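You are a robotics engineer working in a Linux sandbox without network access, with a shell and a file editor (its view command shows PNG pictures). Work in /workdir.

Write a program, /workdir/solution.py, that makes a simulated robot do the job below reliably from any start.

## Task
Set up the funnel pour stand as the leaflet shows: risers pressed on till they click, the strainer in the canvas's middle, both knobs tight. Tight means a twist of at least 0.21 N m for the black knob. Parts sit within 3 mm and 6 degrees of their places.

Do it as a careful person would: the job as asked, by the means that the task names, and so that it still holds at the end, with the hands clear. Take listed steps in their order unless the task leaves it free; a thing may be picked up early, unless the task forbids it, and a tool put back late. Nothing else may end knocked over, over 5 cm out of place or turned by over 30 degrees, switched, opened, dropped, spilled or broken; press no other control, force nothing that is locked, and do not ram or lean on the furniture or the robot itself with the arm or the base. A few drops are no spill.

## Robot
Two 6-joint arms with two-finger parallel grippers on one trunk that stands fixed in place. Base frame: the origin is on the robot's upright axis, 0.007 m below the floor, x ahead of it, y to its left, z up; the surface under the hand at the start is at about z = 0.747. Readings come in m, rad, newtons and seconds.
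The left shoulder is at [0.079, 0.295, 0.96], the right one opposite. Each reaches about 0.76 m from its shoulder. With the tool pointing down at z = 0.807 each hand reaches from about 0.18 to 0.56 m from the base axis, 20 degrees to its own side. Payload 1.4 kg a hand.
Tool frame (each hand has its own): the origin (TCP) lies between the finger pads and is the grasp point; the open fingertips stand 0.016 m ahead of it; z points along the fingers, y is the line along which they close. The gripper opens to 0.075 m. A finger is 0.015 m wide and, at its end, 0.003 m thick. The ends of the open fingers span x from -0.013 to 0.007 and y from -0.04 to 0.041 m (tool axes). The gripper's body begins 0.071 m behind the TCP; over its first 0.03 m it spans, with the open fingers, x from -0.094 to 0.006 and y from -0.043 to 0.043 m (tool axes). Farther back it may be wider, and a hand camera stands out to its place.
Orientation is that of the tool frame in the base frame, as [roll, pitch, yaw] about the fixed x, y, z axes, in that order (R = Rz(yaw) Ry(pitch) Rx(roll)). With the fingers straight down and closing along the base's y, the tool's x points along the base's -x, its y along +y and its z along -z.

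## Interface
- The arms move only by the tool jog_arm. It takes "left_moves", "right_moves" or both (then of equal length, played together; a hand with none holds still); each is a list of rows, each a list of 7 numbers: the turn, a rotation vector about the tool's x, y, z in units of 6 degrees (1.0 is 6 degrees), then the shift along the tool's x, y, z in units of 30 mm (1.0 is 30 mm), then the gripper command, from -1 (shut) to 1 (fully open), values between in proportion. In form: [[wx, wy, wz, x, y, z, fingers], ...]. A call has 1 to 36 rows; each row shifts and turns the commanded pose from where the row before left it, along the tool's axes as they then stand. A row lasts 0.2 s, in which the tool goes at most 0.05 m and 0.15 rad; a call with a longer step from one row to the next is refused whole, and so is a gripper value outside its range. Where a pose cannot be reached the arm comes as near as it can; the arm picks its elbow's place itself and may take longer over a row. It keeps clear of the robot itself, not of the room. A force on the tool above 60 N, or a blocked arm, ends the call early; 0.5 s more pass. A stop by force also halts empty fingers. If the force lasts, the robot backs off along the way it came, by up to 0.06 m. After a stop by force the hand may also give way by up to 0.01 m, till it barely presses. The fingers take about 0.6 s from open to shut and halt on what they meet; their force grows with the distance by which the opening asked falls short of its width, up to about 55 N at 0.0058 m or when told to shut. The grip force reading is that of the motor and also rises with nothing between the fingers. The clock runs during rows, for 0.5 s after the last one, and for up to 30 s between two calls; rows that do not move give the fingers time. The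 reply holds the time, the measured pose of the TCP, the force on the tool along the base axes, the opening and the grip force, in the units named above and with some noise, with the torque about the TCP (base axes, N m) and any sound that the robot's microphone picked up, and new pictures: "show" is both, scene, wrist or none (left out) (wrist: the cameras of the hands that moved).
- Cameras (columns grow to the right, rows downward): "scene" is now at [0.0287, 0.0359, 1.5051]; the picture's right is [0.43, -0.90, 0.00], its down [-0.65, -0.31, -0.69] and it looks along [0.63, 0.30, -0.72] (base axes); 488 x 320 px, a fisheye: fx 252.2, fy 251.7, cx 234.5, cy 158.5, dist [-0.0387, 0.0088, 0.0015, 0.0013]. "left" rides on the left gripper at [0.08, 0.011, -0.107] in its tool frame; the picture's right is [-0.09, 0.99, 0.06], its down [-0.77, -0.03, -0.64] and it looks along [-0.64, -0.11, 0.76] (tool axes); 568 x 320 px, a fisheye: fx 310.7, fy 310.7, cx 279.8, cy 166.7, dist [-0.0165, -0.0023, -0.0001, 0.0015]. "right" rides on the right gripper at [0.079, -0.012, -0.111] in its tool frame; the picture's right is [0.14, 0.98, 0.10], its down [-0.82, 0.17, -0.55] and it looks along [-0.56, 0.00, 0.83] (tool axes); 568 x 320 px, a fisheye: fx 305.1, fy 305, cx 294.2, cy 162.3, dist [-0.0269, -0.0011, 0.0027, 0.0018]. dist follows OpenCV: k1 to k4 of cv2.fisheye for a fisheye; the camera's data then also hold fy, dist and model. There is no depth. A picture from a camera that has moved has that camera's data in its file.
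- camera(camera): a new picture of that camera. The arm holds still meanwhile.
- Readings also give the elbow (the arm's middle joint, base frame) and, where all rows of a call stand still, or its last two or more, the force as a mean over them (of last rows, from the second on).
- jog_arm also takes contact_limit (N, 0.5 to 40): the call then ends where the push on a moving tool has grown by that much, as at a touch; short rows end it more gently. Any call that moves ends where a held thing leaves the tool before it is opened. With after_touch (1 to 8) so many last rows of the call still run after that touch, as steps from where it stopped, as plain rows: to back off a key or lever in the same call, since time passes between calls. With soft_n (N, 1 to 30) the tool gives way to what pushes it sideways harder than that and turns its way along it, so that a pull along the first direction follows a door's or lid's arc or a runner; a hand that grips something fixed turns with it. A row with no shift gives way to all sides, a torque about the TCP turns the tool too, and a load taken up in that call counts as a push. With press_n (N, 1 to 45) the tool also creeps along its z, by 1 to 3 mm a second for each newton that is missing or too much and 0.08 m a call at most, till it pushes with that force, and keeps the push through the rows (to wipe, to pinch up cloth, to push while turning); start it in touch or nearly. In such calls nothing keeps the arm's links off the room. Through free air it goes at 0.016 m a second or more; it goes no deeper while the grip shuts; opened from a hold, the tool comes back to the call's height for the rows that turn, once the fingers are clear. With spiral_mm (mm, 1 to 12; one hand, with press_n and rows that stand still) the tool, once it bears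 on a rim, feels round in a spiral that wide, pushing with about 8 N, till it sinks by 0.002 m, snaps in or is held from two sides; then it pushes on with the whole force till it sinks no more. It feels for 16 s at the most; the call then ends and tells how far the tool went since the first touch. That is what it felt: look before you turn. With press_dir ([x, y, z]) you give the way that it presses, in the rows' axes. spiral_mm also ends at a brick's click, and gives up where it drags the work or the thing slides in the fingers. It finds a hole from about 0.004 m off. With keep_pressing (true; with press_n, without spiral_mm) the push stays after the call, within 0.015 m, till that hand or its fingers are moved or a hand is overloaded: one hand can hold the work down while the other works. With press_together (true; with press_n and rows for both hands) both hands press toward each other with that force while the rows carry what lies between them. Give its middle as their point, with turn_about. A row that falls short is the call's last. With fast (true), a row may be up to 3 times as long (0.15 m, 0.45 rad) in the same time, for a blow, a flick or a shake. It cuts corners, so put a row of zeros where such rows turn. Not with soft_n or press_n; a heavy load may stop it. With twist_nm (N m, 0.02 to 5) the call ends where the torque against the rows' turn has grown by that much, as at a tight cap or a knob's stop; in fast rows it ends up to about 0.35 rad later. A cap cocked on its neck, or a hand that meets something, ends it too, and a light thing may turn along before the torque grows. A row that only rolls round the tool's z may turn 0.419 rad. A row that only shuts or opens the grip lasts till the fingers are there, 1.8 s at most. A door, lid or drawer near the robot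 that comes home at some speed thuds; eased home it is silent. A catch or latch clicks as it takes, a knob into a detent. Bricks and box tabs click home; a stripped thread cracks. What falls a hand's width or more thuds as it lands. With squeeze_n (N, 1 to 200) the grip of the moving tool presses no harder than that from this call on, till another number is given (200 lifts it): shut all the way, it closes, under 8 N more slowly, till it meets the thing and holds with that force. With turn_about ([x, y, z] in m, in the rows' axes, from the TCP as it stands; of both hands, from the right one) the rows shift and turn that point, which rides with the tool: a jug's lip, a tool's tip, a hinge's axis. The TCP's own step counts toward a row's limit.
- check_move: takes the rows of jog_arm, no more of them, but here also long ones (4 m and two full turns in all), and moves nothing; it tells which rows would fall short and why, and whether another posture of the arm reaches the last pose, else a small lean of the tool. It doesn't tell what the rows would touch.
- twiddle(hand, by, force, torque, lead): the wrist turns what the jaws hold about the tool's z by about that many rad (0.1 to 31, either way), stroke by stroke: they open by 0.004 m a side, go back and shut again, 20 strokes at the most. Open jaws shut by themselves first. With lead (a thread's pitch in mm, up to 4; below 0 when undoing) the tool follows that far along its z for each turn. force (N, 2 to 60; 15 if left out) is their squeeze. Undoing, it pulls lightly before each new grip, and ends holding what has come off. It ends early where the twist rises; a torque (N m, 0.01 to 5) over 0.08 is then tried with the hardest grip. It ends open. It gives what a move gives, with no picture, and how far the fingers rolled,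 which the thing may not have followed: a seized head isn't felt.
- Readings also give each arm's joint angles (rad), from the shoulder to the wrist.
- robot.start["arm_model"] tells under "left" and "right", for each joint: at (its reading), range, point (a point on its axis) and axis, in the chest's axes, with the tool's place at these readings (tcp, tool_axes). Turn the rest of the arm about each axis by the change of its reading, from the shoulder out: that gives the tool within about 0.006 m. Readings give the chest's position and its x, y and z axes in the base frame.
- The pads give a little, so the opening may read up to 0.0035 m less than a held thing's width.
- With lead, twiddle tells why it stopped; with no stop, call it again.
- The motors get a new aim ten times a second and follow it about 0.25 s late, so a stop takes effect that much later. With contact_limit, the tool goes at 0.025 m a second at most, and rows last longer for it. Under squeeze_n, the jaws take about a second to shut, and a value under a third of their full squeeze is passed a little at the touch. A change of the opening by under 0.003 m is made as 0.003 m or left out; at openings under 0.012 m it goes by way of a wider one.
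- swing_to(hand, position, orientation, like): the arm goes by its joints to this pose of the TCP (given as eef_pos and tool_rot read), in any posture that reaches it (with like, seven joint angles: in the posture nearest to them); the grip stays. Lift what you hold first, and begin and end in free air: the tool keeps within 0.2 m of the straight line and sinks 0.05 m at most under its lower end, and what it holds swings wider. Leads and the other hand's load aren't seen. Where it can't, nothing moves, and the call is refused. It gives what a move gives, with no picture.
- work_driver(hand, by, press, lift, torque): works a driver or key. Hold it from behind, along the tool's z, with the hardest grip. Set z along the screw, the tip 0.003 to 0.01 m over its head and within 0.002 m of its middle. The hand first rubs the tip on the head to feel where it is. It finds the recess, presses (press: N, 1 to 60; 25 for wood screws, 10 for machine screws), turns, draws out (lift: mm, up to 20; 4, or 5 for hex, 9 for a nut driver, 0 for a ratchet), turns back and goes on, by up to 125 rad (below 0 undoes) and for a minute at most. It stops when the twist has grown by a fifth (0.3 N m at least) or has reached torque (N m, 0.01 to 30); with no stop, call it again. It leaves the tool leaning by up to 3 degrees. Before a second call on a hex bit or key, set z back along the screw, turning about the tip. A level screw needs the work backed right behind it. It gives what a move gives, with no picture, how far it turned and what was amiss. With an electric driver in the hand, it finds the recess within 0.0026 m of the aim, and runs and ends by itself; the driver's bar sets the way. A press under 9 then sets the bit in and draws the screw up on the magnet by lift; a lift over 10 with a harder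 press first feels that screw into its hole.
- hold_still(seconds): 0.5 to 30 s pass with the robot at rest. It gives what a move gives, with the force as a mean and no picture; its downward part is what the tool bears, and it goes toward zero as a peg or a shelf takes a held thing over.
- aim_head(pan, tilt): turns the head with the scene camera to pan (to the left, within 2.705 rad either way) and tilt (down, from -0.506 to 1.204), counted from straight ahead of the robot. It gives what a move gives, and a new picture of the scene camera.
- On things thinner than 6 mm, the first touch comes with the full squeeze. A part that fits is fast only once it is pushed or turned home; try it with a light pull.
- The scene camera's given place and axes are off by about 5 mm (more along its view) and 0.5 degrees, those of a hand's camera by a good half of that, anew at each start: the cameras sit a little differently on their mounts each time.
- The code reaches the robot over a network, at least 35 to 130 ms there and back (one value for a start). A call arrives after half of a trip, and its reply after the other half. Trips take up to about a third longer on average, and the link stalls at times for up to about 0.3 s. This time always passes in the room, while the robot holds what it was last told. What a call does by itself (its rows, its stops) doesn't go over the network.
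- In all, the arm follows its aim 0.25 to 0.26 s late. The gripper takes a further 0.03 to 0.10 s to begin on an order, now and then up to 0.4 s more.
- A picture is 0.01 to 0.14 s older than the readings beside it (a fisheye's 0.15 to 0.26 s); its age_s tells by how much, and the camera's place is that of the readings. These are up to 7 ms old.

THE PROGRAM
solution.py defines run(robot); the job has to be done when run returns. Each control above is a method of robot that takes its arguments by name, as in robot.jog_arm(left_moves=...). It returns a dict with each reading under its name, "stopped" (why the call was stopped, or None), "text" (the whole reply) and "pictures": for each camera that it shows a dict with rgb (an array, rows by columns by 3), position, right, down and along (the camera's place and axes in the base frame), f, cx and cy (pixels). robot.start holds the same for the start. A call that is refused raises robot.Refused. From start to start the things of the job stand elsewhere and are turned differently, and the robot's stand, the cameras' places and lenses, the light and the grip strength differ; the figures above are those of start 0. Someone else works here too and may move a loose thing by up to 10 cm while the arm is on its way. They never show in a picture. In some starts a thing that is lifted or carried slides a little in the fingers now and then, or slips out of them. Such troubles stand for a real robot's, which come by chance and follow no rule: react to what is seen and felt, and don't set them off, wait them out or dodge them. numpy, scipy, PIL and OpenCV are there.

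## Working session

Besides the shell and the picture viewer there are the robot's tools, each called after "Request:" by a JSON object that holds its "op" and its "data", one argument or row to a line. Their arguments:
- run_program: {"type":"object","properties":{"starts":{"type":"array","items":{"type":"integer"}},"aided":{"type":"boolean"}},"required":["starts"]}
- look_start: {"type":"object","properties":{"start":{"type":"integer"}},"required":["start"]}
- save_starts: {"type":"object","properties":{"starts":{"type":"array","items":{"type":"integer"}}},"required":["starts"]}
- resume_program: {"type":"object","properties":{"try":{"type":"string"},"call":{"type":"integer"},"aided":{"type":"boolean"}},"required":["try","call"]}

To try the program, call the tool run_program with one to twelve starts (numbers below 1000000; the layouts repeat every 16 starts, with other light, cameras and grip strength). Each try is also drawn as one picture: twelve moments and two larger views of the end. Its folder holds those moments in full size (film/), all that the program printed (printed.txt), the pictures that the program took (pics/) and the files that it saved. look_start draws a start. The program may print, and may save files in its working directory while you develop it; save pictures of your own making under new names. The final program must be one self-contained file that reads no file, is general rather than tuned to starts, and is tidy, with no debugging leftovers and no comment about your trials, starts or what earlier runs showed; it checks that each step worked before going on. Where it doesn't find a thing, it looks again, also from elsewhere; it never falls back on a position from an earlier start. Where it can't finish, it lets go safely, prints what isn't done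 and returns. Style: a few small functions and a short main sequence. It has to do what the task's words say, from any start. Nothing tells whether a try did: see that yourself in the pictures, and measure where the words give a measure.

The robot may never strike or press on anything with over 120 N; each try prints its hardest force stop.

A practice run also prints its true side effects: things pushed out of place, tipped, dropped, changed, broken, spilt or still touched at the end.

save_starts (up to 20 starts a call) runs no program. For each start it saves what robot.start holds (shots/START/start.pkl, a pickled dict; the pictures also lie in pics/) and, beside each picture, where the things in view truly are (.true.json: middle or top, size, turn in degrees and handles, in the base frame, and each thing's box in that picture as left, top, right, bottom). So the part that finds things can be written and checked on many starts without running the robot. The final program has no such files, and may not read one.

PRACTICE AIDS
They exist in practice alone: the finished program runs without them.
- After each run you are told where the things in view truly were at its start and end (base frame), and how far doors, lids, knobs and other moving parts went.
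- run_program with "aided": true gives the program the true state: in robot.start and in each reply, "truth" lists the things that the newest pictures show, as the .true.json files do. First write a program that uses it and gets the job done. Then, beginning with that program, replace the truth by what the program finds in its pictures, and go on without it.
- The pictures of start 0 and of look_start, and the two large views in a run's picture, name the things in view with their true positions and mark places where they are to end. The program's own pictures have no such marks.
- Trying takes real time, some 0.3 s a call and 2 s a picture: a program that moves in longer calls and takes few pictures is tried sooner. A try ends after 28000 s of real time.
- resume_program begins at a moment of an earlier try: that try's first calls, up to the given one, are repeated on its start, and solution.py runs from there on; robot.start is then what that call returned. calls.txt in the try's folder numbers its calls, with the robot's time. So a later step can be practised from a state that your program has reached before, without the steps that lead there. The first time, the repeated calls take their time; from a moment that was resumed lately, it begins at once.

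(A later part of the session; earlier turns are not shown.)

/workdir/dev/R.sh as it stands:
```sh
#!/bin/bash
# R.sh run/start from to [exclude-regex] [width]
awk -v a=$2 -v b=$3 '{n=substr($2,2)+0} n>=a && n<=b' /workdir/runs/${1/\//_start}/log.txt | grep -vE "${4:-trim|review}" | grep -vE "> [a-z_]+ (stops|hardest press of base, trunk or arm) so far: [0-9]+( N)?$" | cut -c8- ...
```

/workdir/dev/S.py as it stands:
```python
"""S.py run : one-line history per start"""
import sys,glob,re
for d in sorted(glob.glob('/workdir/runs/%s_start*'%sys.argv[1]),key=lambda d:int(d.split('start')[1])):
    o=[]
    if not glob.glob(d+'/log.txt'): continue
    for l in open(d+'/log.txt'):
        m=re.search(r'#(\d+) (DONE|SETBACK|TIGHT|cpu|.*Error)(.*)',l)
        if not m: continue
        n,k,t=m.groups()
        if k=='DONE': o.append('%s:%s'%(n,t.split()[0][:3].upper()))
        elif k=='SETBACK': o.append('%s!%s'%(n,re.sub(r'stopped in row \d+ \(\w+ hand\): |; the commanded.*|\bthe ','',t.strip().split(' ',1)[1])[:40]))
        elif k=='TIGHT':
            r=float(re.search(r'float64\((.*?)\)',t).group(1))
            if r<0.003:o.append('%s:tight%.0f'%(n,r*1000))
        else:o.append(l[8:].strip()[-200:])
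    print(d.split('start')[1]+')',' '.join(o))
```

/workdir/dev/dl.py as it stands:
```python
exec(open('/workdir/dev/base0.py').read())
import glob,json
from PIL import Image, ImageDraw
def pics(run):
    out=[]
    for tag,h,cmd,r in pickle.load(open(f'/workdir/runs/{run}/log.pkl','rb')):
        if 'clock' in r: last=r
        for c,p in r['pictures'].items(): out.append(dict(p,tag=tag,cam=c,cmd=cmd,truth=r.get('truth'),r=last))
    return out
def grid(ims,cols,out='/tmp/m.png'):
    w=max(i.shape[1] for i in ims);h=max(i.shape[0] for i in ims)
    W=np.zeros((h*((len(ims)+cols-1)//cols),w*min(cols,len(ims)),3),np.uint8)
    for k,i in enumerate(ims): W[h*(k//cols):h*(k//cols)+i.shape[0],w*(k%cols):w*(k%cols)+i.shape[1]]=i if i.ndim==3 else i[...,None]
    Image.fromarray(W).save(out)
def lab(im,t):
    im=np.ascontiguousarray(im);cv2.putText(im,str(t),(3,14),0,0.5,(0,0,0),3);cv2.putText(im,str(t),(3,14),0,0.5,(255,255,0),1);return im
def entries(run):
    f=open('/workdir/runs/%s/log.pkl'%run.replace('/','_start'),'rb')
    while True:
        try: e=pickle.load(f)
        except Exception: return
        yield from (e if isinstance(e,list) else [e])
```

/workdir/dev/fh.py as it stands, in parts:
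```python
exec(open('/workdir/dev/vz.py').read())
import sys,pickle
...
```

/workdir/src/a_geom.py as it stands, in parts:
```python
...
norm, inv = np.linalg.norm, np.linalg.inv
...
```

Request:
{"op": "run_program", "data": {
  "starts": [2,4,26,28,35,37,38,40,41,48,50,55],
  "aided": true
}}

```text
start 2: the program ran to its end; ended at 4532 s after 2604 calls; force stops 0; side effects: none; picture: runs/057_start2/film.png
truly, at the start (base frame, m): drip pan middle [0.591, 0.04, 0.766], turned 88.0 degrees; primed canvas middle [0.595, 0.316, 0.794], turned 83.0 degrees; pink strainer middle [0.535, -0.452, 0.762], turned 41.0 degrees; square post middle [0.399, 0.198, 0.759], turned 81.0 degrees; square post middle [0.538, 0.314, 0.759], turned 81.0 degrees; oak bridge middle [0.416, -0.071, 0.768], turned 76.0 degrees; purple funnel middle [0.41, -0.302, 0.782], turned 19.0 degrees; white funnel middle [0.723, -0.312, 0.782], turned -8.0 degrees; teal funnel middle [0.341, -0.282, 0.782], turned -96.0 degrees; yellow riser middle [0.504, -0.305, 0.764], turned 62.0 degrees; yellow riser middle [0.7, -0.214, 0.764], turned -128.0 degrees; yellow riser middle [0.499, -0.378, 0.764], turned -177.0 degrees; yellow riser middle [0.405, -0.43, 0.764], turned -156.0 degrees; black knob middle [0.518, -0.212, 0.757], turned -149.0 degrees; black knob middle [0.325, -0.182, 0.757], turned -24.0 degrees; wooden trestle middle [0.43, -0.064, 0.756], turned -96.0 degrees
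truly, at the end (base frame, m): drip pan middle [0.587, 0.041, 0.766], turned 89.0 degrees; primed canvas middle [0.588, 0.04, 0.796], turned 89.0 degrees; pink strainer middle [0.588, 0.041, 0.817], turned 56.0 degrees; square post middle [0.59, 0.166, 0.828], turned -4.0 degrees; square post middle [0.584, -0.084, 0.828], turned 86.0 degrees; oak bridge middle [0.587, 0.041, 0.887], turned 88.0 degrees; purple funnel middle [0.586, -0.016, 0.897], turned 100.0 degrees; white funnel middle [0.588, 0.041, 0.897], turned -46.0 degrees; teal funnel middle [0.59, 0.096, 0.897], turned -101.0 degrees; black knob middle [0.584, -0.084, 0.9], turned -22.0 degrees; black knob middle [0.59, 0.166, 0.9], turned 71.0 degrees
truly, parts that move: white box lid flap turns from 90 (shut) to 0 (open) degrees: 0 at the start, 0 to 0 on the way, 0 at the end
The stand is set up.

start 4: the program ran to its end; ended at 2974 s after 1597 calls; force stops 0; side effects: none; picture: runs/057_start4/film.png
truly, at the start (base frame, m): drip pan middle [0.543, -0.017, 0.75], turned 83.0 degrees; primed canvas middle [0.704, 0.252, 0.778], turned -161.0 degrees; pink strainer middle [0.307, -0.466, 0.746], turned -124.0 degrees; square post middle [0.363, 0.271, 0.743], turned 63.0 degrees; square post middle [0.486, 0.334, 0.743], turned 70.0 degrees; oak bridge middle [0.376, -0.089, 0.752], turned -78.0 degrees; purple funnel middle [0.624, -0.238, 0.766], turned -16.0 degrees; white funnel middle [0.467, -0.29, 0.766], turned 77.0 degrees; teal funnel middle [0.694, -0.446, 0.766], turned -32.0 degrees; yellow riser middle [0.34, -0.362, 0.748], turned -14.0 degrees; yellow riser middle [0.375, -0.471, 0.748], turned 127.0 degrees; yellow riser middle [0.649, -0.344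, 0.748], turned -115.0 degrees; yellow riser middle [0.363, -0.271, 0.748], turned -116.0 degrees; black knob middle [0.457, -0.21, 0.741], turned 65.0 degrees; black knob middle [0.42, -0.352, 0.741], turned 145.0 degrees; wooden trestle middle [0.373, -0.072, 0.74], turned -85.0 degrees
truly, at the end (base frame, m): drip pan middle [0.521, -0.015, 0.75], turned 85.0 degrees; primed canvas middle [0.521, -0.015, 0.78], turned 174.0 degrees; pink strainer middle [0.521, -0.016, 0.801], turned -51.0 degrees; square post middle [0.509, -0.14, 0.812], turned 82.0 degrees; square post middle [0.532, 0.109, 0.812], turned -97.0 degrees; oak bridge middle [0.52, -0.014, 0.871], turned -96.0 degrees; purple funnel middle [0.516, -0.069, 0.881], turned -22.0 degrees; white funnel middle [0.521, -0.014, 0.881], turned -154.0 degrees; teal funnel middle [0.527, 0.042, 0.881], turned -142.0 degrees; black knob middle [0.509, -0.14, 0.884], turned 157.0 degrees; black knob middle [0.532, 0.109, 0.884], turned -111.0 degrees
The stand is set up.

start 26: the program ran to its end; ended at 4604 s after 2506 calls; force stops 0; side effects: rig funnel teal on the floor; picture: runs/057_start26/film.png
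truly, at the start (base frame, m): drip pan middle [0.562, 0.045, 0.763], turned -77.0 degrees; primed canvas middle [0.524, 0.308, 0.791], turned 154.0 degrees; pink strainer middle [0.361, -0.388, 0.759], turned 162.0 degrees; square post middle [0.293, 0.295, 0.756], turned 88.0 degrees; square post middle [0.372, 0.342, 0.756], turned 78.0 degrees; oak bridge middle [0.34, 0.035, 0.765], turned 102.0 degrees; purple funnel middle [0.467, -0.296, 0.779], turned 180.0 degrees; white funnel middle [0.479, -0.376, 0.779], turned -49.0 degrees; teal funnel middle [0.704, -0.355, 0.779], turned 154.0 degrees; yellow riser middle [0.67, -0.213, 0.761], turned 55.0 degrees; yellow riser middle [0.351, -0.223, 0.761], turned -176.0 degrees; yellow riser middle [0.458, -0.206, 0.761], turned -100.0 degrees; yellow riser middle [0.412, -0.24, 0.761], turned 44.0 degrees; black knob middle [0.533, -0.382, 0.754], turned -92.0 degrees; black knob middle [0.775, -0.248, 0.754], turned 174.0 degrees; wooden trestle middle [0.328, 0.023, 0.753], turned -93.0 degrees
truly, at the end (base frame, m): drip pan middle [0.562, 0.045, 0.763], turned -77.0 degrees; primed canvas middle [0.562, 0.045, 0.793], turned 102.0 degrees; pink strainer middle [0.561, 0.046, 0.814], turned 137.0 degrees; square post middle [0.535, 0.169, 0.825], turned -79.0 degrees; square post middle [0.591, -0.074, 0.835], turned 11.0 degrees; oak bridge middle [0.563, 0.051, 0.889], turned 103.0 degrees; purple funnel middle [0.55, 0.105, 0.897], turned 27.0 degrees; white funnel middle [0.562, 0.051, 0.899], turned 95.0 degrees; black knob middle [0.591, -0.071, 0.907], turned -70.0 degrees; black knob middle [0.535, 0.172, 0.898], turned -32.0 degrees; wooden trestle middle [0.327, 0.023, 0.753], turned -93.0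 degrees; funnel stand middle [0.594, -0.26, 0.764], turned -70.0 degrees; white box lid flap middle [0.332, 0.824, 0.747], turned to 0.0 degrees (shut 90.0, open 0.0); wooden rest middle [0.516, 0.294, 0.771], turned -92.0 degrees; white box right lid wing middle [0.219, 0.906, 0.747], turned to 0.0 degrees (shut 90.0, open 0.0)
truly, parts that move: white box lid flap turns from 90 (shut) to 0 (open) degrees: 0 at the start, 0 to 0 on the way, 0 at the end; white box right lid wing turns from 90 (shut) to 0 (open) degrees: 0 at the start, 0 to 0 on the way, 0 at the end
TimeoutError: cap

start 28: the program ran to its end; ended at 3117 s after 1803 calls; force stops 0; side effects: none; picture: runs/057_start28/film.png
truly, at the start (base frame, m): drip pan middle [0.555, -0.07, 0.765], turned -90.0 degrees; primed canvas middle [0.568, 0.187, 0.793], turned 110.0 degrees; pink strainer middle [0.723, -0.341, 0.76], turned -39.0 degrees; square post middle [0.401, 0.225, 0.758], turned 85.0 degrees; square post middle [0.463, 0.251, 0.758], turned 97.0 degrees; oak bridge middle [0.389, -0.007, 0.767], turned -98.0 degrees; purple funnel middle [0.498, -0.511, 0.781], turned 8.0 degrees; white funnel middle [0.307, -0.472, 0.781], turned 80.0 degrees; teal funnel middle [0.308, -0.154, 0.781], turned 167.0 degrees; yellow riser middle [0.311, -0.222, 0.763], turned -10.0 degrees; yellow riser middle [0.378, -0.285, 0.763], turned -85.0 degrees; yellow riser middle [0.474, -0.365, 0.763], turned -48.0 degrees; yellow riser middle [0.64, -0.519, 0.763], turned -57.0 degrees; black knob middle [0.466, -0.281, 0.756], turned -63.0 degrees; black knob middle [0.311, -0.371, 0.756], turned 144.0 degrees; wooden trestle middle [0.407, -0.005, 0.755], turned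 -86.0 degrees
truly, at the end (base frame, m): drip pan middle [0.555, -0.07, 0.765], turned -90.0 degrees; primed canvas middle [0.554, -0.069, 0.795], turned 90.0 degrees; pink strainer middle [0.555, -0.069, 0.816], turned 115.0 degrees; square post middle [0.555, -0.194, 0.827], turned 88.0 degrees; square post middle [0.555, 0.055, 0.827], turned -92.0 degrees; oak bridge middle [0.555, -0.07, 0.886], turned -90.0 degrees; purple funnel middle [0.554, -0.013, 0.896], turned -70.0 degrees; white funnel middle [0.556, -0.069, 0.896], turned 136.0 degrees; teal funnel middle [0.556, -0.127, 0.896], turned -6.0 degrees; yellow riser middle [0.597, -0.112, 0.776], turned 81.0 degrees; yellow riser middle [0.513, -0.112, 0.776], turned 128.0 degrees; black knob middle [0.555, -0.194, 0.899], turned -34.0 degrees; black knob middle [0.555, 0.055, 0.899], turned 80.0 degrees
truly, parts that move: white box lid flap turns from 90 (shut) to 0 (open) degrees: 0 at the start, 0 to 0 on the way, 0 at the end; white box right lid wing turns from 90 (shut) to 0 (open) degrees: 0 at the start, 0 to 0 on the way, 0 at the end
The stand is set up.

start 35: the program ran to its end; ended at 4227 s after 2195 calls; force stops 0; side effects: rig funnel teal on the floor; picture: runs/057_start35/film.png
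truly, at the start (base frame, m): drip pan middle [0.42, 0.065, 0.758], turned -91.0 degrees; primed canvas middle [0.39, 0.366, 0.786], turned 74.0 degrees; pink strainer middle [0.333, -0.188, 0.753], turned 27.0 degrees; square post middle [0.276, 0.373, 0.751], turned 85.0 degrees; square post middle [0.326, 0.339, 0.751], turned 93.0 degrees; oak bridge middle [0.27, 0.049, 0.76], turned 90.0 degrees; purple funnel middle [0.353, -0.327, 0.774], turned 63.0 degrees; white funnel middle [0.387, -0.218, 0.755], turned 118.0 degrees; teal funnel middle [0.287, -0.41, 0.774], turned -154.0 degrees; yellow riser middle [0.264, -0.163, 0.756], turned 139.0 degrees; yellow riser middle [0.547, -0.182, 0.756], turned -159.0 degrees; yellow riser middle [0.264, -0.326, 0.756], turned -143.0 degrees; yellow riser middle [0.439, -0.393, 0.756], turned -80.0 degrees; black knob middle [0.238, -0.245, 0.749], turned 111.0 degrees; black knob middle [0.6, -0.343, 0.749], turned 137.0 degrees; wooden rest middle [0.398, 0.365, 0.766], turned -103.0 degrees
truly, at the end (base frame, m): drip pan middle [0.411, 0.073, 0.758], turned -91.0 degrees; primed canvas middle [0.412, 0.072, 0.787], turned -1.0 degrees; pink strainer middle [0.413, 0.072, 0.808], turned -162.0 degrees; square post middle [0.548, 0.157, 0.812], turned -126.0 degrees; square post middle [0.409, -0.051, 0.82], turned 178.0 degrees; oak bridge middle [0.479, 0.054, 0.875], turned 56.0 degrees; purple funnel middle [0.418, 0.125, 0.829], turned -161.0 degrees; white funnel middle [0.374, -0.223, 0.755], turned 120.0 degrees; teal funnel middle [0.442, -0.663, 0.016], turned -150.0 degrees; black knob middle [0.55, 0.159, 0.884], turned -9.0 degrees; black knob middle [0.41, -0.049, 0.892], turned 70.0 degrees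; wooden rest middle [0.398, 0.365, 0.766], turned -104.0 degrees; white box lid flap middle [0.344, 0.86, 0.742], turned to 0.0 degrees (shut 90.0, open 0.0)
truly, parts that move: white box lid flap turns from 90 (shut) to 0 (open) degrees: 0 at the start, 0 to 0 on the way, 0 at the end
Not finished: the purple funnel isn't in its place. Not in place: purple funnel, teal funnel, white funnel.

start 37: the program ran to its end; ended at 3075 s after 1712 calls; force stops 0; side effects: none; picture: runs/057_start37/film.png
truly, at the start (base frame, m): drip pan middle [0.45, 0.048, 0.752], turned -83.0 degrees; primed canvas middle [0.511, 0.386, 0.78], turned 164.0 degrees; pink strainer middle [0.346, -0.363, 0.748], turned -39.0 degrees; square post middle [0.224, 0.36, 0.745], turned 76.0 degrees; square post middle [0.348, 0.323, 0.745], turned 47.0 degrees; oak bridge middle [0.276, 0.05, 0.754], turned 94.0 degrees; purple funnel middle [0.252, -0.397, 0.768], turned -138.0 degrees; white funnel middle [0.224, -0.216, 0.768], turned 18.0 degrees; teal funnel middle [0.581, -0.231, 0.768], turned 170.0 degrees; yellow riser middle [0.332, -0.298, 0.75], turned 49.0 degrees; yellow riser middle [0.204, -0.013, 0.75], turned 64.0 degrees; yellow riser middle [0.203, -0.306, 0.75], turned -150.0 degrees; yellow riser middle [0.331, -0.167, 0.75], turned 153.0 degrees; black knob middle [0.257, -0.141, 0.743], turned -47.0 degrees; black knob middle [0.193, -0.105, 0.743], turned 54.0 degrees; wooden trestle middle [0.273, 0.068, 0.742], turned -91.0 degrees
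truly, at the end (base frame, m): drip pan middle [0.452, 0.049, 0.752], turned -83.0 degrees; primed canvas middle [0.453, 0.049, 0.782], turned 97.0 degrees; pink strainer middle [0.452, 0.049, 0.803], turned 23.0 degrees; square post middle [0.437, 0.173, 0.814], turned -86.0 degrees; square post middle [0.467, -0.075, 0.814], turned 95.0 degrees; oak bridge middle [0.452, 0.048, 0.873], turned 97.0 degrees; purple funnel middle [0.446, 0.103, 0.883], turned 102.0 degrees; white funnel middle [0.453, 0.049, 0.883], turned -79.0 degrees; teal funnel middle [0.46, -0.006, 0.883], turned -159.0 degrees; black knob middle [0.467, -0.075, 0.886], turned 169.0 degrees; black knob middle [0.437, 0.173, 0.886], turned 2.0 degrees; wooden rest middle [0.498, 0.378, 0.76], turned -106.0 degrees; white box lid flap middle [0.334, 0.86, 0.736], turned to 0.0 degrees (shut 90.0, open 0.0)
truly, parts that move: white box lid flap turns from 90 (shut) to 0 (open) degrees: 0 at the start, 0 to 0 on the way, 0 at the end
The stand is set up.

start 38: the program ran to its end; ended at 3159 s after 1781 calls; force stops 0; side effects: none; picture: runs/057_start38/film.png
truly, at the start (base frame, m): drip pan middle [0.497, 0.251, 0.755], turned -73.0 degrees; primed canvas middle [0.429, 0.474, 0.783], turned 162.0 degrees; pink strainer middle [0.337, 0.159, 0.751], turned 151.0 degrees; square post middle [0.255, 0.431, 0.748], turned 124.0 degrees; square post middle [0.327, 0.46, 0.748], turned 106.0 degrees; oak bridge middle [0.242, 0.217, 0.757], turned 96.0 degrees; purple funnel middle [0.432, -0.133, 0.771], turned 145.0 degrees; white funnel middle [0.303, -0.143, 0.771], turned 90.0 degrees; teal funnel middle [0.319, 0.26, 0.771], turned -114.0 degrees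; yellow riser middle [0.499, -0.251, 0.753], turned -39.0 degrees; yellow riser middle [0.269, 0.014, 0.753], turned -21.0 degrees; yellow riser middle [0.345, -0.058, 0.753], turned 179.0 degrees; yellow riser middle [0.645, -0.116, 0.753], turned 125.0 degrees; black knob middle [0.346, -0.214, 0.746], turned 57.0 degrees; black knob middle [0.627, -0.218, 0.746], turned 22.0 degrees; wooden trestle middle [0.23, 0.219, 0.745], turned -82.0 degrees
truly, at the end (base frame, m): drip pan middle [0.499, 0.25, 0.755], turned -73.0 degrees; primed canvas middle [0.5, 0.249, 0.785], turned 107.0 degrees; pink strainer middle [0.5, 0.249, 0.806], turned 154.0 degrees; square post middle [0.462, 0.369, 0.817], turned -73.0 degrees; square post middle [0.535, 0.133, 0.818], turned 17.0 degrees; oak bridge middle [0.526, 0.257, 0.849], turned -86.0 degrees; purple funnel middle [0.432, -0.133, 0.771], turned 145.0 degrees; white funnel middle [0.27, -0.169, 0.754], turned 93.0 degrees; teal funnel middle [0.319, 0.26, 0.771], turned -114.0 degrees; yellow riser middle [0.471, 0.197, 0.766], turned 85.0 degrees; yellow riser middle [0.447, 0.278, 0.766], turned -68.0 degrees; black knob middle [0.346, -0.214, 0.746], turned 57.0 degrees; black knob middle [0.627, -0.218, 0.746], turned 22.0 degrees; wooden rest middle [0.421, 0.476, 0.763], turned -89.0 degrees; wooden trestle middle [0.23, 0.219, 0.745], turned -82.0 degrees
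Not finished: the bridge isn't in its place. Not in place: bridge, purple funnel, teal funnel, white funnel, knob, knob.

start 40: the program ran to its end; ended at 4527 s after 2450 calls; force stops 0; side effects: rig funnel teal on the floor; picture: runs/057_start40/film.png
truly, at the start (base frame, m): drip pan middle [0.538, -0.104, 0.761], turned -88.0 degrees; primed canvas middle [0.577, 0.169, 0.789], turned 61.0 degrees; pink strainer middle [0.262, -0.434, 0.757], turned -8.0 degrees; square post middle [0.345, 0.198, 0.754], turned 72.0 degrees; square post middle [0.454, 0.172, 0.754], turned 44.0 degrees; oak bridge middle [0.36, -0.025, 0.763], turned 90.0 degrees; purple funnel middle [0.635, -0.41, 0.777], turned -163.0 degrees; white funnel middle [0.329, -0.442, 0.777], turned -25.0 degrees; teal funnel middle [0.433, -0.563, 0.777], turned 68.0 degrees; yellow riser middle [0.463, -0.305, 0.759], turned -171.0 degrees; yellow riser middle [0.317, -0.326, 0.759], turned -103.0 degrees; yellow riser middle [0.297, -0.228, 0.759], turned -160.0 degrees; yellow riser middle [0.38, -0.499, 0.759], turned -92.0 degrees; black knob middle [0.267, -0.532, 0.752], turned -85.0 degrees; black knob middle [0.615, -0.476, 0.752], turned -141.0 degrees; wooden trestle middle [0.367, -0.044, 0.751], turned -88.0 degrees
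truly, at the end (base frame, m): drip pan middle [0.544, -0.102, 0.761], turned -91.0 degrees; primed canvas middle [0.545, -0.101, 0.791], turned 89.0 degrees; pink strainer middle [0.544, -0.102, 0.812], turned 97.0 degrees; square post middle [0.546, 0.023, 0.823], turned -91.0 degrees; square post middle [0.543, -0.226, 0.823], turned 88.0 degrees; oak bridge middle [0.544, -0.101, 0.882], turned 90.0 degrees; purple funnel middle [0.545, -0.045, 0.892], turned -135.0 degrees; white funnel middle [0.544, -0.101, 0.892], turned -46.0 degrees; teal funnel middle [0.379, -0.866, 0.019], turned -174.0 degrees; yellow riser middle [0.586, -0.144, 0.772], turned 159.0 degrees; yellow riser middle [0.502, -0.143, 0.772], turned -27.0 degrees; black knob middle [0.543, -0.226, 0.895], turned 21.0 degrees; black knob middle [0.545, 0.023, 0.895], turned -57.0 degrees; white box right lid wing middle [0.422, 0.805, 0.745], turned to 0.0 degrees (shut 90.0, open 0.0)
truly, parts that move: white box right lid wing turns from 90 (shut) to 0 (open) degrees: 0 at the start, 0 to 0 on the way, 0 at the end
Not finished: the teal funnel isn't in its place. Not in place: teal funnel.

start 41: the program ran to its end; ended at 3858 s after 2162 calls; force stops 0; side effects: none; picture: runs/057_start41/film.png
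truly, at the start (base frame, m): drip pan middle [0.556, 0.032, 0.762], turned -74.0 degrees; primed canvas middle [0.593, 0.34, 0.79], turned -156.0 degrees; pink strainer middle [0.401, -0.441, 0.758], turned -81.0 degrees; square post middle [0.463, 0.3, 0.755], turned 87.0 degrees; square post middle [0.395, 0.299, 0.755], turned 106.0 degrees; oak bridge middle [0.347, 0.065, 0.764], turned 103.0 degrees; purple funnel middle [0.358, -0.301, 0.778], turned -23.0 degrees; white funnel middle [0.509, -0.437, 0.778], turned 74.0 degrees; teal funnel middle [0.362, -0.221, 0.778], turned -125.0 degrees; yellow riser middle [0.35, -0.408, 0.76], turned -69.0 degrees; yellow riser middle [0.675, -0.198, 0.76], turned -55.0 degrees; yellow riser middle [0.512, -0.226, 0.76], turned -175.0 degrees; yellow riser middle [0.434, -0.305, 0.76], turned -136.0 degrees; black knob middle [0.682, -0.4, 0.753], turned 32.0 degrees; black knob middle [0.392, -0.132, 0.753], turned -111.0 degrees; wooden trestle middle [0.368, 0.067, 0.752], turned -65.0 degrees
truly, at the end (base frame, m): drip pan middle [0.556, 0.032, 0.762], turned -74.0 degrees; primed canvas middle [0.556, 0.032, 0.792], turned -163.0 degrees; pink strainer middle [0.557, 0.032, 0.813], turned 58.0 degrees; square post middle [0.591, -0.088, 0.824], turned 13.0 degrees; square post middle [0.522, 0.153, 0.824], turned -77.0 degrees; oak bridge middle [0.556, 0.032, 0.884], turned 106.0 degrees; purple funnel middle [0.542, 0.086, 0.894], turned -74.0 degrees; white funnel middle [0.557, 0.033, 0.894], turned -138.0 degrees; teal funnel middle [0.572, -0.022, 0.894], turned -13.0 degrees; black knob middle [0.523, 0.153, 0.897], turned -165.0 degrees; black knob middle [0.591, -0.088, 0.896], turned 12.0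 degrees; white box lid flap middle [0.359, 0.829, 0.746], turned to 0.0 degrees (shut 90.0, open 0.0)
truly, parts that move: white box lid flap turns from 90 (shut) to 0 (open) degrees: 0 at the start, 0 to 0 on the way, 0 at the end
The stand is set up.

start 48: the program ran to its end; ended at 3073 s after 1749 calls; force stops 0; side effects: none; picture: runs/057_start48/film.png
truly, at the start (base frame, m): drip pan middle [0.502, 0.194, 0.764], turned -89.0 degrees; primed canvas middle [0.49, 0.463, 0.792], turned 92.0 degrees; pink strainer middle [0.385, -0.297, 0.759], turned 6.0 degrees; square post middle [0.297, 0.467, 0.757], turned 98.0 degrees; square post middle [0.368, 0.439, 0.757], turned 109.0 degrees; oak bridge middle [0.304, 0.207, 0.766], turned 100.0 degrees; purple funnel middle [0.641, -0.045, 0.78], turned 94.0 degrees; white funnel middle [0.32, -0.197, 0.78], turned -167.0 degrees; teal funnel middle [0.494, -0.073, 0.761], turned 156.0 degrees; yellow riser middle [0.426, -0.023, 0.762], turned 141.0 degrees; yellow riser middle [0.395, -0.203, 0.762], turned 76.0 degrees; yellow riser middle [0.287, -0.062, 0.762], turned -94.0 degrees; yellow riser middle [0.486, -0.21, 0.762], turned -49.0 degrees; black knob middle [0.3, 0.02, 0.755], turned -145.0 degrees; black knob middle [0.346, -0.016, 0.755], turned 168.0 degrees; wooden trestle middle [0.304, 0.207, 0.754], turned -90.0 degrees
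truly, at the end (base frame, m): drip pan middle [0.502, 0.194, 0.764], turned -89.0 degrees; primed canvas middle [0.502, 0.194, 0.793], turned 0.0 degrees; pink strainer middle [0.503, 0.194, 0.814], turned 151.0 degrees; square post middle [0.5, 0.319, 0.825], turned -92.0 degrees; square post middle [0.503, 0.069, 0.825], turned -91.0 degrees; oak bridge middle [0.501, 0.193, 0.885], turned -89.0 degrees; purple funnel middle [0.5, 0.25, 0.895], turned 136.0 degrees; white funnel middle [0.502, 0.194, 0.895], turned 15.0 degrees; teal funnel middle [0.502, 0.137, 0.895], turned 32.0 degrees; black knob middle [0.502, 0.069, 0.898], turned 50.0 degrees; black knob middle [0.499, 0.319, 0.898], turned 119.0 degrees; wooden rest middle [0.48, 0.427, 0.772], turned -88.0 degrees; wooden trestle middle [0.304, 0.207, 0.754], turned -90.0 degrees
The stand is set up.

start 50: the program ran to its end; ended at 3639 s after 1926 calls; force stops 0; side effects: none; picture: runs/057_start50/film.png
truly, at the start (base frame, m): drip pan middle [0.591, 0.04, 0.766], turned 88.0 degrees; primed canvas middle [0.595, 0.316, 0.794], turned 83.0 degrees; pink strainer middle [0.535, -0.452, 0.762], turned 41.0 degrees; square post middle [0.399, 0.198, 0.759], turned 81.0 degrees; square post middle [0.538, 0.314, 0.759], turned 81.0 degrees; oak bridge middle [0.416, -0.071, 0.768], turned 76.0 degrees; purple funnel middle [0.41, -0.302, 0.782], turned 19.0 degrees; white funnel middle [0.723, -0.312, 0.782], turned -8.0 degrees; teal funnel middle [0.341, -0.282, 0.782], turned -96.0 degrees; yellow riser middle [0.504, -0.305, 0.764], turned 62.0 degrees; yellow riser middle [0.7, -0.214, 0.764], turned -128.0 degrees; yellow riser middle [0.499, -0.378, 0.764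], turned -177.0 degrees; yellow riser middle [0.405, -0.43, 0.764], turned -156.0 degrees; black knob middle [0.518, -0.212, 0.757], turned -149.0 degrees; black knob middle [0.325, -0.182, 0.757], turned -24.0 degrees; wooden trestle middle [0.43, -0.064, 0.756], turned -96.0 degrees
truly, at the end (base frame, m): drip pan middle [0.522, 0.038, 0.766], turned 96.0 degrees; primed canvas middle [0.522, 0.039, 0.796], turned 6.0 degrees; pink strainer middle [0.522, 0.038, 0.817], turned -47.0 degrees; square post middle [0.535, -0.086, 0.828], turned 94.0 degrees; square post middle [0.509, 0.163, 0.828], turned -176.0 degrees; oak bridge middle [0.522, 0.038, 0.887], turned 96.0 degrees; purple funnel middle [0.528, -0.018, 0.897], turned 33.0 degrees; white funnel middle [0.728, -0.319, 0.765], turned 9.0 degrees; teal funnel middle [0.341, -0.282, 0.782], turned -96.0 degrees; black knob middle [0.509, 0.163, 0.9], turned -15.0 degrees; black knob middle [0.535, -0.086, 0.9], turned 145.0 degrees
Not finished: the white funnel isn't in its place. Not in place: teal funnel, white funnel.

start 55: the program ran to its end; ended at 4603 s after 2706 calls; force stops 0; side effects: none; picture: runs/057_start55/film.png
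truly, at the start (base frame, m): drip pan middle [0.558, -0.061, 0.757], turned -79.0 degrees; primed canvas middle [0.666, 0.205, 0.785], turned 89.0 degrees; pink strainer middle [0.35, -0.337, 0.753], turned -108.0 degrees; square post middle [0.418, 0.196, 0.75], turned 93.0 degrees; square post middle [0.531, 0.243, 0.75], turned 71.0 degrees; oak bridge middle [0.373, -0.093, 0.759], turned 96.0 degrees; purple funnel middle [0.516, -0.508, 0.773], turned -156.0 degrees; white funnel middle [0.726, -0.514, 0.773], turned 167.0 degrees; teal funnel middle [0.513, -0.421, 0.773], turned 135.0 degrees; yellow riser middle [0.485, -0.35, 0.755], turned 63.0 degrees; yellow riser middle [0.418, -0.521, 0.755], turned -104.0 degrees; yellow riser middle [0.69, -0.257, 0.755], turned 108.0 degrees; yellow riser middle [0.44, -0.25, 0.755], turned -90.0 degrees; black knob middle [0.762, -0.432, 0.748], turned -148.0 degrees; black knob middle [0.426, -0.336, 0.748], turned -18.0 degrees; wooden trestle middle [0.365, -0.104, 0.747], turned -95.0 degrees
truly, at the end (base frame, m): drip pan middle [0.558, -0.061, 0.757], turned -79.0 degrees; primed canvas middle [0.559, -0.061, 0.787], turned 101.0 degrees; pink strainer middle [0.559, -0.061, 0.808], turned 149.0 degrees; square post middle [0.581, -0.184, 0.819], turned 8.0 degrees; square post middle [0.535, 0.062, 0.819], turned -82.0 degrees; oak bridge middle [0.558, -0.061, 0.878], turned 100.0 degrees; purple funnel middle [0.549, -0.006, 0.888], turned -149.0 degrees; white funnel middle [0.397, -0.391, 0.755], turned -168.0 degrees; teal funnel middle [0.513, -0.421, 0.773], turned 135.0 degrees; black knob middle [0.535, 0.062, 0.891], turned 58.0 degrees; black knob middle [0.581, -0.184, 0.891], turned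 52.0 degrees
truly, parts that move: white box lid flap turns from 90 (shut) to 0 (open) degrees: 0 at the start, 0 to 0 on the way, 0 at the end; white box right lid wing turns from 90 (shut) to 0 (open) degrees: 0 at the start, 0 to 0 on the way, 0 at the end
TimeoutError: cap
```

```bash
cd /workdir && python3 dev/S.py 057 | cut -c1-900
```

```text
2) 306:RIS 439:RIS 548:RIS 707:RIS 751:CAN 793:STR 1013!no good hold on post 1234!post doesn't get over its place 1358:POS 1489:POS 1555:BRI 1942:KNO 2328:KNO 2391:PUR 2544:WHI 2602:TEA 2604 cpu 289 MB 229
4) 176:RIS 265:RIS 347:RIS 466:RIS 512!canvas doesn't leave fingers 551:CAN 595:STR 695:POS 764:POS 841:BRI 1222:KNO 1398:KNO 1448:PUR 1496:WHI 1595:TEA 1597 cpu 193 MB 194Traceback (most recent call last):
  File "/workdir/dev/S.py", line 13, in <module>
    r=float(re.search(r'float64\((.*?)\)',t).group(1))
            ^^^^^^^^^^^^^^^^^^^^^^^^^^^^^^^^^^^^^^
AttributeError: 'NoneType' object has no attribute 'group'
```

```bash
cd /workdir && sed -i "s/r=float(re.search(r'float64.*/r=float(re.search(r\"'(\\\\S+) \",t).group(1))/" dev/S.py && python3 dev/S.py 057 | cut -c1-900 | tail -n +3
```

```text
26) 208:RIS 337:RIS 423:RIS 548:RIS 596:CAN 643:STR 814:POS 886:POS 942:BRI 1371:KNO 1430!fingers missed knob 1731:KNO 1917:PUR 1971:WHI 1992!funnel fingers missed teal funnel 2062:tight1 2064!funnel teal funnel isn't to be found 2101:tight-3 2131:tight0 2163!funnel teal funnel isn't to be found 2260!funnel teal funnel isn't to be found 2357!funnel teal funnel isn't to be found 2460!funnel teal funnel isn't to be found 2497:tight-4 in run / line 1706, in install / line 1665, in bring / line 1006, in locate / line 994, in hunt / line 937, in look_at / line 762, in travel / line 706, in relax / line 1759, in call TimeoutError: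 cap 2507 cpu 440 MB 261
28) 187:RIS 291:RIS 381:RIS 495:RIS 539:CAN 620:STR 683:POS 757:POS 890!bridge doesn't get over its place 963:BRI 1377:KNO 1637:KNO 1689:PUR 1741:WHI 1801:TEA 1803 cpu 188 MB 194
35) 202:RIS 295:RIS 407:RIS 523:RIS 560:tight-10 578:tight-3 604:CAN 662:STR 721:POS 839:POS 907:BRI 1176:KNO 1316!knob doesn't get over its place 1500:KNO 1523!funnel stand isn't where it was seen 1536!funnel stand isn't where it was seen 1599!funnel stand isn't where it was seen 1839:tight-7 1916:tight-3 1919:tight-3 1958!funnel purple funnel isn't to be found 1992:tight-5 1995:tight-5 2071!funnel purple funnel isn't to be found 2105:tight-5 2108:tight-6 2111:tight-5 2114:tight-5 2146:tight-2 2149:tight-3 2182:tight-9 2186:tight-8 2190!funnel purple funnel isn't to be found 2195 cpu 402 MB 194
37) 202:RIS 309:RIS 432:RIS 574:RIS 619:CAN 659:STR 756:POS 854:POS 910:BRI 1099:KNO 1107!knob isn't where it was seen 1468:KNO 1532:PUR 1611!funnel white funnel doesn't get over its 1656:WHI 1710:TEA 1712 cpu 248 MB 289
38) 243:RIS 328:RIS 471:RIS 582:RIS 633:CAN 677:STR 798:POS 853:POS 1104!held thing left tool 1220!bridge doesn't get over its place 1299!bridge isn't to be found 1394!bridge isn't to be found 1491!bridge isn't to be found 1586!bridge isn't to be found 1681!bridge isn't to be found 1776!bridge isn't to be found 1781 cpu 384 MB 199
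40) 176:RIS 288:RIS 420:RIS 556:RIS 599:CAN 659:STR 725:POS 793:POS 969:BRI 1202:KNO 1566:KNO 1626:PUR 1681:WHI 1715:tight-8 1717:tight-7 1719:tight-9 1722:tight-3 1751!funnel teal funnel isn't to be found 1850!funnel teal funnel isn't to be found 1881:tight-5 1885:tight-6 1950!funnel teal funnel isn't to be found 2050!funnel teal funnel isn't to be found 2150!funnel teal funnel isn't to be found 2249!funnel teal funnel isn't to be found 2347!funnel teal funnel isn't to be found 2445!funnel teal funnel isn't to be found 2450 cpu 517 MB 195
41) 292:RIS 483:RIS 629:RIS 761:RIS 802:CAN 849:STR 942!held thing left tool 1102:POS 1209:POS 1282:BRI 1645:KNO 1941:KNO 2031:PUR 2095:WHI 2160:TEA 2162 cpu 261 MB 197
48) 163!riser isn't where it was seen 276:RIS 378:RIS 474:RIS 580:RIS 625:CAN 701:STR 823:POS 920:POS 978:BRI 1223:KNO 1506:KNO 1588:PUR 1659:WHI 1747:TEA 1749 cpu 217 MB 194
50) 241:RIS 357:RIS 459:RIS 592:RIS 633!canvas doesn't leave fingers 668!canvas doesn't leave fingers 751:CAN 800:STR 862:POS 1046:POS 1135:BRI 1368:KNO 1590:KNO 1643:PUR 1664!funnel fingers missed white funnel 1756!funnel fingers missed white funnel 1783!funnel fingers missed white funnel 1826!funnel fingers missed white funnel 1849!funnel fingers missed white funnel 1874!funnel fingers missed white funnel 1897!funnel fingers missed white funnel 1920!funnel fingers missed white funnel 1926 cpu 276 MB 260
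55) 271:RIS 377:RIS 481:RIS 501!fingers missed riser 647:RIS 744:CAN 804:STR 901:POS 1062!post doesn't go in 1193!post doesn't go in 1278:POS 1339:BRI 1707:KNO 1735!no hand can bring knob to its place 1787!fingers missed knob 2193:KNO 2251:PUR 2326!funnel white funnel isn't where it was s 2685!funnel white funnel doesn't go in run / line 1732, in run / line 1703, in install / line 1694, in recover / line 959, in survey_stand / line 918, in use / line 762, in travel / line 706, in relax / line 1759, in call TimeoutError: cap 2707 cpu 313 MB 231
```

```bash
cd /workdir && dev/R.sh 057/26 1972 2008 "trim|review|cross|anchor" 170 | head -16; echo; dev/R.sh 057/40 1682 1730 "trim|review|cross|anchor" 170 | head -30; echo; dev/R.sh 057/50 1644 1790 "trim|review|cross|anchor" 170 | head -40
```

```text
#1976 locate teal funnel 0.566 (([-2.5, -8.4, -0.1]), ([-0.7, 0.6, 0.3]))
#1976 plan teal funnel take [8.2 inf] put [6.4 8.3] total 23.729 spot 128 arm 0 grip 34 8.266 [0.8 -0.1 -0.6] [0.4 0.7 -0.6] [0.5 -0.3 0.8]
#1979 refit teal funnel 0.597 [2. -0. -2.5 2.4 3. -13.6]
#1982 refit teal funnel 0.593 [0.2 1.7 0.2 2.8 3.5 2.3]
#1991 at grasp [1. 0.4 -0.2 -5.2 5.8 2.7]
#1992 gripped 0.055 0.047
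#1992 SETBACK teal funnel the fingers missed the teal funnel
#1995 > jog_arm heard: thud
#1998 stand 0.520 0.520 [-2.1 -8.3 4.5 3. 1.2 -9.6] False
#2001 locate teal funnel 0.100 (([-91.8, -86.3, 19.2]), ([0., 0., 1.]))
#2004 locate teal funnel 0.077 (([78.9, 117. , 20.5]), ([-0., 0., 1.]))
#2007 hunt teal funnel [0.6 -0.4 0.7] 0.105 [0.6 -0.3 0.8]

#1684 locate teal funnel 0.095 (([20.7, -99.7, -17.3]), ([0.9, -0.1, 0.3]))
#1687 locate teal funnel 0.093 (([-96.1, 22.1, -17.3]), ([-0.9, -0.3, 0.3]))
#1690 hunt teal funnel [0.3 -0.5 0.7] 0.079 [0.5 -0.5 0.7]
#1693 hunt teal funnel [0.6 -0.5 0.7] 0.085 [0.8 -0.4 0.8]
#1696 hunt teal funnel [0.3 -0.3 0.7] 0.111 [0.5 -0.4 0.8]
#1699 hunt teal funnel [0.6 -0.3 0.7] 0.094 [0.5 -0.2 0.8]
#1702 hunt teal funnel [0.3 -0.1 0.7] 0.098 [0.5 -0.1 0.8]
#1705 hunt teal funnel [0.6 -0.1 0.7] 0.130 [0.8 0. 0.8]
#1708 hunt teal funnel [0.3 0.2 0.7] 0.128 [0.4 0. 0.7]
#1711 hunt teal funnel [0.6 0.2 0.7] 0.136 [0.6 0. 0.8]
#1714 locate teal funnel 0.117 (([-108.3, -4.7, 23.6]), ([-0., -0., 1.]))
#1715 TIGHT 17.783 (2, 7, ([0. , -0.1]), '-0.008 47/52 apart 0.090')
#1717 TIGHT 10.157 (2, 0, ([0. , -0.1]), '-0.007 14/17 apart 0.090')
#1719 TIGHT 12.623 (0, 0, ([0. , -0.1]), '-0.009 2/6 apart 0.090')
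#1721 locate teal funnel 0.147 (([-30.5, 9.4, 24.8]), ([0., -0., 1.]))
#1722 TIGHT 2.986 (2, 0, ([0. , -0.1]), '-0.003 0/15 apart 0.090')
#1724 hunt teal funnel [0.6 -0.1 0.7] 0.153 [0.6 0. 0.8]
#1727 hunt teal funnel [0.6 0.2 0.7] 0.135 [0.7 0. 0.8]
#1730 hunt teal funnel [0.3 -0.1 0.7] 0.138 [0.5 -0. 0.8]

#1647 locate white funnel 0.417 (([-4.8, -3.1, 0. ]), ([0.4, 0.9, 0.3]))
#1651 locate white funnel 0.449 (([2.6, 1.9, 0. ]), ([0.4, 0.9, 0.3]))
#1651 plan white funnel take [9.5 inf] put [5.8 1.2] total 17.827 spot 96 arm 0 grip 33 9.500 [0.6 0.5 -0.6] [0.2 0.7 -0.7] [0.4 -0. 0.8]
#1655 refit white funnel 0.434 [-7.9 -5.5 2.6 5.2 -2.1 25.2]
#1658 refit white funnel 0.435 [2. 2.7 -1.3 -5.6 2.4 -18.2]
#1663 at grasp [0.6 0.9 0.5 0.6 -1.5 -3.8]
#1664 gripped 0.048 0.015
#1664 SETBACK white funnel the fingers missed the white funnel
#1670 stand 0.526 0.525 [3.1 -2.3 -1.1 -0.4 -7.2 -16.2] False
#1673 locate white funnel 0.464 (([17.9, 5.8, -1.4]), ([0.6, 0.7, 0.3]))
#1673 rake -2.427 0 [0.8 0.2 -0.5] [0.3 -1. -0. ] [0. 1.3 0.9 -0.1 1.3 -1.7]
#1676 refit white funnel 0.413 [0.2 -0.3 0.1 1.9 -1.7 6.2]
#1691 raked TRUE [-353.9 -181. -17. ] tilt 70 yaw -119 ERR [4. 25.5 -0.1]
#1694 locate white funnel 0.479 (([29.8, 1.7, -0.2]), ([0.6, 0.7, 0.3]))
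#1694 rake -2.606 0 [0.8 0.2 -0.5] [0.3 -1. -0. ] [0. 1.3 1. -0.1 1.3 -1.7]
#1697 refit white funnel 0.402 [-0.5 -6.8 5.8 -2.8 1.6 17. ]
#1710 raked TRUE [-355.7 -179.8 -18. ] tilt 71 yaw -119 ERR [1.4 30.9 6.5]
#1713 locate white funnel 0.486 (([35.1, 1.6, -5.8]), ([0.6, 0.7, 0.3]))
#1717 locate white funnel 0.458 (([2.5, -0.6, -0. ]), ([0.6, 0.7, 0.3]))
#1717 rake -2.558 0 [0.8 0.2 -0.5] [0.3 -1. -0. ] [-0. 1.3 0.9 -0.1 1.3 -1.7]
#1721 refit white funnel 0.389 [-3.8 1.8 5.4 -3.3 1. -4.3]
#1735 raked TRUE [-350.7 -170.3 -18. ] tilt 71 yaw -123 ERR [-1. 22.2 6. ]
#1738 locate white funnel 0.474 (([26. , 2.7, -5.3]), ([0.5, 0.8, 0.3]))
#1738 plan white funnel take [9.3 inf] put [6. 1.2] total 17.604 spot 96 arm 0 grip 34 9.667 [0.7 0.1 -0.7] [0.3 0.4 -0.8] [0.4 -0. 0.8]
#1741 refit white funnel 0.434 [-0.2 0.1 -1.9 -14.7 8.8 -4.9]
#1744 refit white funnel 0.439 [-0.5 0.2 2. 6.6 -4.2 -0. ]
#1755 at grasp [5.7 -1.8 2.2 9.5 -3.3 4.5]
#1756 gripped 0.055 0.041
#1756 SETBACK white funnel the fingers missed the white funnel
#1762 stand 0.524 0.523 [3.1 -2.4 -1.1 -0.7 -7. -16.5] False
#1765 locate white funnel 0.428 (([2.5, -10. , 0.2]), ([0.8, 0.6, 0.3]))
#1769 locate white funnel 0.415 (([5.3, -1.6, 0.1]), ([0.8, 0.6, 0.3]))
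#1772 locate white funnel 0.436 (([-6.1, -0.6, -0. ]), ([0.8, 0.6, 0.3]))
#1772 plan white funnel take [9.5 inf] put [6. 1.2] total 18.713 spot 96 arm 0 grip 36 10.704 [0.7 0.1 -0.7] [0.1 0.6 -0.8] [0.4 -0. 0.8]
#1775 refit white funnel 0.479 [-0.6 0.5 -1.2 4.3 -5.8 -6.4]
#1778 refit white funnel 0.455 [2.5 1.4 1.8 3.4 -4.5 1.1]
#1782 at grasp [1.8 0.3 0.9 -0.4 -3. 1. ]
#1783 gripped 0.048 0.040
#1783 SETBACK white funnel the fingers missed the white funnel
#1789 stand 0.524 0.523 [3.1 -2.3 -1.1 -0.2 -7.9 -16.3] False
```

```bash
cd /workdir && cat > dev/tr.py <<'E'
"""tr.py run name [min mm] [from] [to]: when a thing truly moved"""
exec(open('/workdir/dev/vz.py').read())
import sys
last=None;A=sys.argv+[None]*3
for e in entries(A[1].replace('/','_start')):
    if not int(A[4] or 0)<=e['i']<=int(A[5] or 1e9): continue
    if 'thud' in e['r'].get('text',''): print('  thud #%d'%e['i'])
    ts=[t for t in e['r'].get('truth') or [] if A[2] in t['name']]
    if ts:
        now=np.array([[*t['centre'],t['tilt']/1000] for t in ts])
        for c,t in zip(now,ts):
            if last is None or norm(last-c,axis=1).min()>float(A[3] or 4)/1000: print('#%s..%d'%(seen if last is not None else '',e['i']),t['centre'],'tilt',t['tilt'],'yaw',t['yaw']);last=c[None] if last is None else np.vstack([last,c])
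        seen=e['i']
E
python3 dev/tr.py 057/40 "teal funnel"; echo; python3 dev/tr.py 057/26 "teal funnel"; echo; python3 dev/tr.py 057/35 "teal funnel"; echo; python3 dev/tr.py 057/38 "white funnel"; echo;  python3 dev/tr.py 057/50 "white funnel" | head -8
```

```text
#..1 [0.433, -0.563, 0.777] tilt 0 yaw 68.0
#436..437 [0.436, -0.607, 0.761] tilt 94 yaw -48.0
  thud #438
#437..438 [0.387, -0.832, 0.021] tilt 74 yaw 91.0
#438..439 [0.379, -0.865, 0.019] tilt 70 yaw 180.0

#..1 [0.704, -0.355, 0.779] tilt 0 yaw 154.0
#60..61 [0.777, -0.409, 0.761] tilt 70 yaw 174.0
#1983..1984 [0.782, -0.414, 0.761] tilt 70 yaw 173.0
#1988..1989 [0.779, -0.421, 0.761] tilt 70 yaw 105.0
#1989..1990 [0.773, -0.429, 0.761] tilt 70 yaw 80.0
#1991..1992 [0.784, -0.422, 0.778] tilt 72 yaw 84.0
#1992..1993 [0.785, -0.422, 0.784] tilt 72 yaw 83.0
#1993..1994 [0.79, -0.447, 0.759] tilt 65 yaw 51.0
  thud #1995
#1994..1995 [0.269, -0.649, 0.106] tilt 17 yaw 170.0
#1995..1996 [-0.118, -0.741, 0.039] tilt 180 yaw 40.0

#..1 [0.287, -0.41, 0.774] tilt 0 yaw -154.0
#422..423 [0.292, -0.417, 0.774] tilt 3 yaw -153.0
#423..424 [0.295, -0.422, 0.774] tilt 3 yaw -153.0
  thud #425
#424..425 [0.38, -0.562, 0.035] tilt 83 yaw -150.0
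  thud #426
#425..426 [0.442, -0.663, 0.016] tilt 70 yaw -150.0

#..1 [0.303, -0.143, 0.771] tilt 0 yaw 90.0
#110..111 [0.286, -0.172, 0.761] tilt 56 yaw 105.0
#113..114 [0.27, -0.169, 0.754] tilt 70 yaw 93.0

#..1 [0.723, -0.312, 0.782] tilt 0 yaw -8.0
#118..119 [0.731, -0.294, 0.765] tilt 70 yaw -18.0
#1663..1664 [0.741, -0.29, 0.765] tilt 70 yaw -25.0
#1665..1666 [0.744, -0.293, 0.765] tilt 70 yaw -22.0
#1689..1690 [0.739, -0.295, 0.765] tilt 70 yaw -23.0
#1755..1756 [0.731, -0.3, 0.765] tilt 71 yaw -35.0
#1757..1758 [0.734, -0.305, 0.764] tilt 71 yaw -34.0
#1782..1783 [0.738, -0.312, 0.772] tilt 70 yaw -12.0
```

```bash
cd /workdir && dev/R.sh 057/40 421 440 "trim|cross|anchor" 170 | head -16; echo; dev/R.sh 057/35 408 427 "trim|cross|anchor" 170 | head -20; echo; dev/R.sh 057/38 104 115 "trim|cross|anchor" 130 | head -14; echo; dev/R.sh 057/50 113 123 "trim|cross|anchor" 130 | head -12; echo; dev/R.sh 057/26 56 64 "trim|cross|anchor" 130 | head; ls runs/057_start40; grep -i -E "someone|moved|nudge" runs/057_start40/*.txt | grep -v log.txt | head
```

```text
#423 review funnel stand 0.566 [-3.2 7. -0.3]
#423 locate riser 0.634 (([3.2, 5. , 0. ]), ([-0., -1., 0.]))
#423 plan riser take [0.1 inf] put [0. 5.9] total 13.869 spot 81 arm 0 grip 4 0.069 [-0. -0.3 -1. ] [0.1 0.2 -1. ] [0.3 -0.4 0.8]
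#426 refit riser 0.655 [-0.7 -7.3 -3.1 1.1 0.3 -9.7]
#429 refit riser 0.653 [0. -0.2 0.3 1.5 0.4 -0.5]
#436 table 2.188 -0.691
#438 > jog_arm heard: thud, thud
#439 at grasp [-0.7 -0.2 -0.8 -6.7 -6.1 1.6]
#440 gripped 0.030 0.029

#410 review teal funnel 0.440 [5.5 3.6 3.9]
#410 locate riser 0.625 (([5. , -2.2, 5. ]), ([-0.8, -0.6, 0. ]))
#410 plan riser take [2.9 inf] put [0. 0.] total 16.852 spot 10 arm 0 grip 37 2.914 [-0. -0. -1.] [-0. -0. -1.] [0.4 -0.4 0.8]
#416 refit riser 0.659 [-2.8 6. -5.6 -0.7 1.9 5. ]
#419 refit riser 0.642 [0.7 -1. -1.1 -1.1 1.7 -4. ]
#425 > jog_arm heard: thud
#426 > jog_arm heard: thud
#426 table 0.898 -0.653
#427 at grasp [0.6 0.1 -1.3 -1.1 -17.7 5.9]

#106 review leaflet 0.689 [1.9 6. 0.4]
#106 locate white funnel 0.250 (([-6.2, 64.5, -0. ]), ([0., 0., 1.]))
#110 review leaflet 0.707 [-1.4 3. 4.4]
#110 locate white funnel 0.181 (([-18.8, 7.9, 5. ]), ([-0., -0., 1.]))
#113 locate knob 0.630 (([-1.7, -6.8, 5.4]), ([-0., 0., 1.]))

#115 review purple funnel 0.537 [0.4 1.7 0. ]
#115 locate post 0.131 (([5.6, 55.2, -1. ]), ([0., 1., -0.]))
#118 review leaflet 0.378 [-2.2 -2.8 1. ]
#118 locate white funnel 0.278 (([-61.6, 33.4, 18.7]), ([-0., 0., 1.]))
#122 review leaflet 0.480 [4.7 -0.1 -0.5]
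#122 locate white funnel 0.414 (([-50.9, 52.3, 1.3]), ([0.4, 0.9, 0.3]))

#57 review strainer 0.542 [-4.4 -7.2 -6.6]
#57 locate purple funnel 0.575 (([-8.1, 3.7, 0.1]), ([-0., -0., 1.]))
#63 review funnel stand 0.341 [-11.5 7.8 2.3]
#63 locate teal funnel 0.571 (([61.7, -44.7, -17. ]), ([-0.8, 0.6, 0.3]))
calls.txt
film
film.png
log.pkl
log.txt
pics
printed.txt
snap1202.pkl
snap1224.pkl
snap133.pkl
snap1566.pkl
snap1589.pkl
snap1626.pkl
snap1645.pkl
snap1681.pkl
snap176.pkl
snap239.pkl
snap288.pkl
snap374.pkl
snap420.pkl
snap505.pkl
snap556.pkl
snap574.pkl
snap599.pkl
snap615.pkl
snap659.pkl
snap683.pkl
snap725.pkl
snap750.pkl
snap793.pkl
snap80.pkl
snap825.pkl
snap969.pkl
snap989.pkl
solution.py
```

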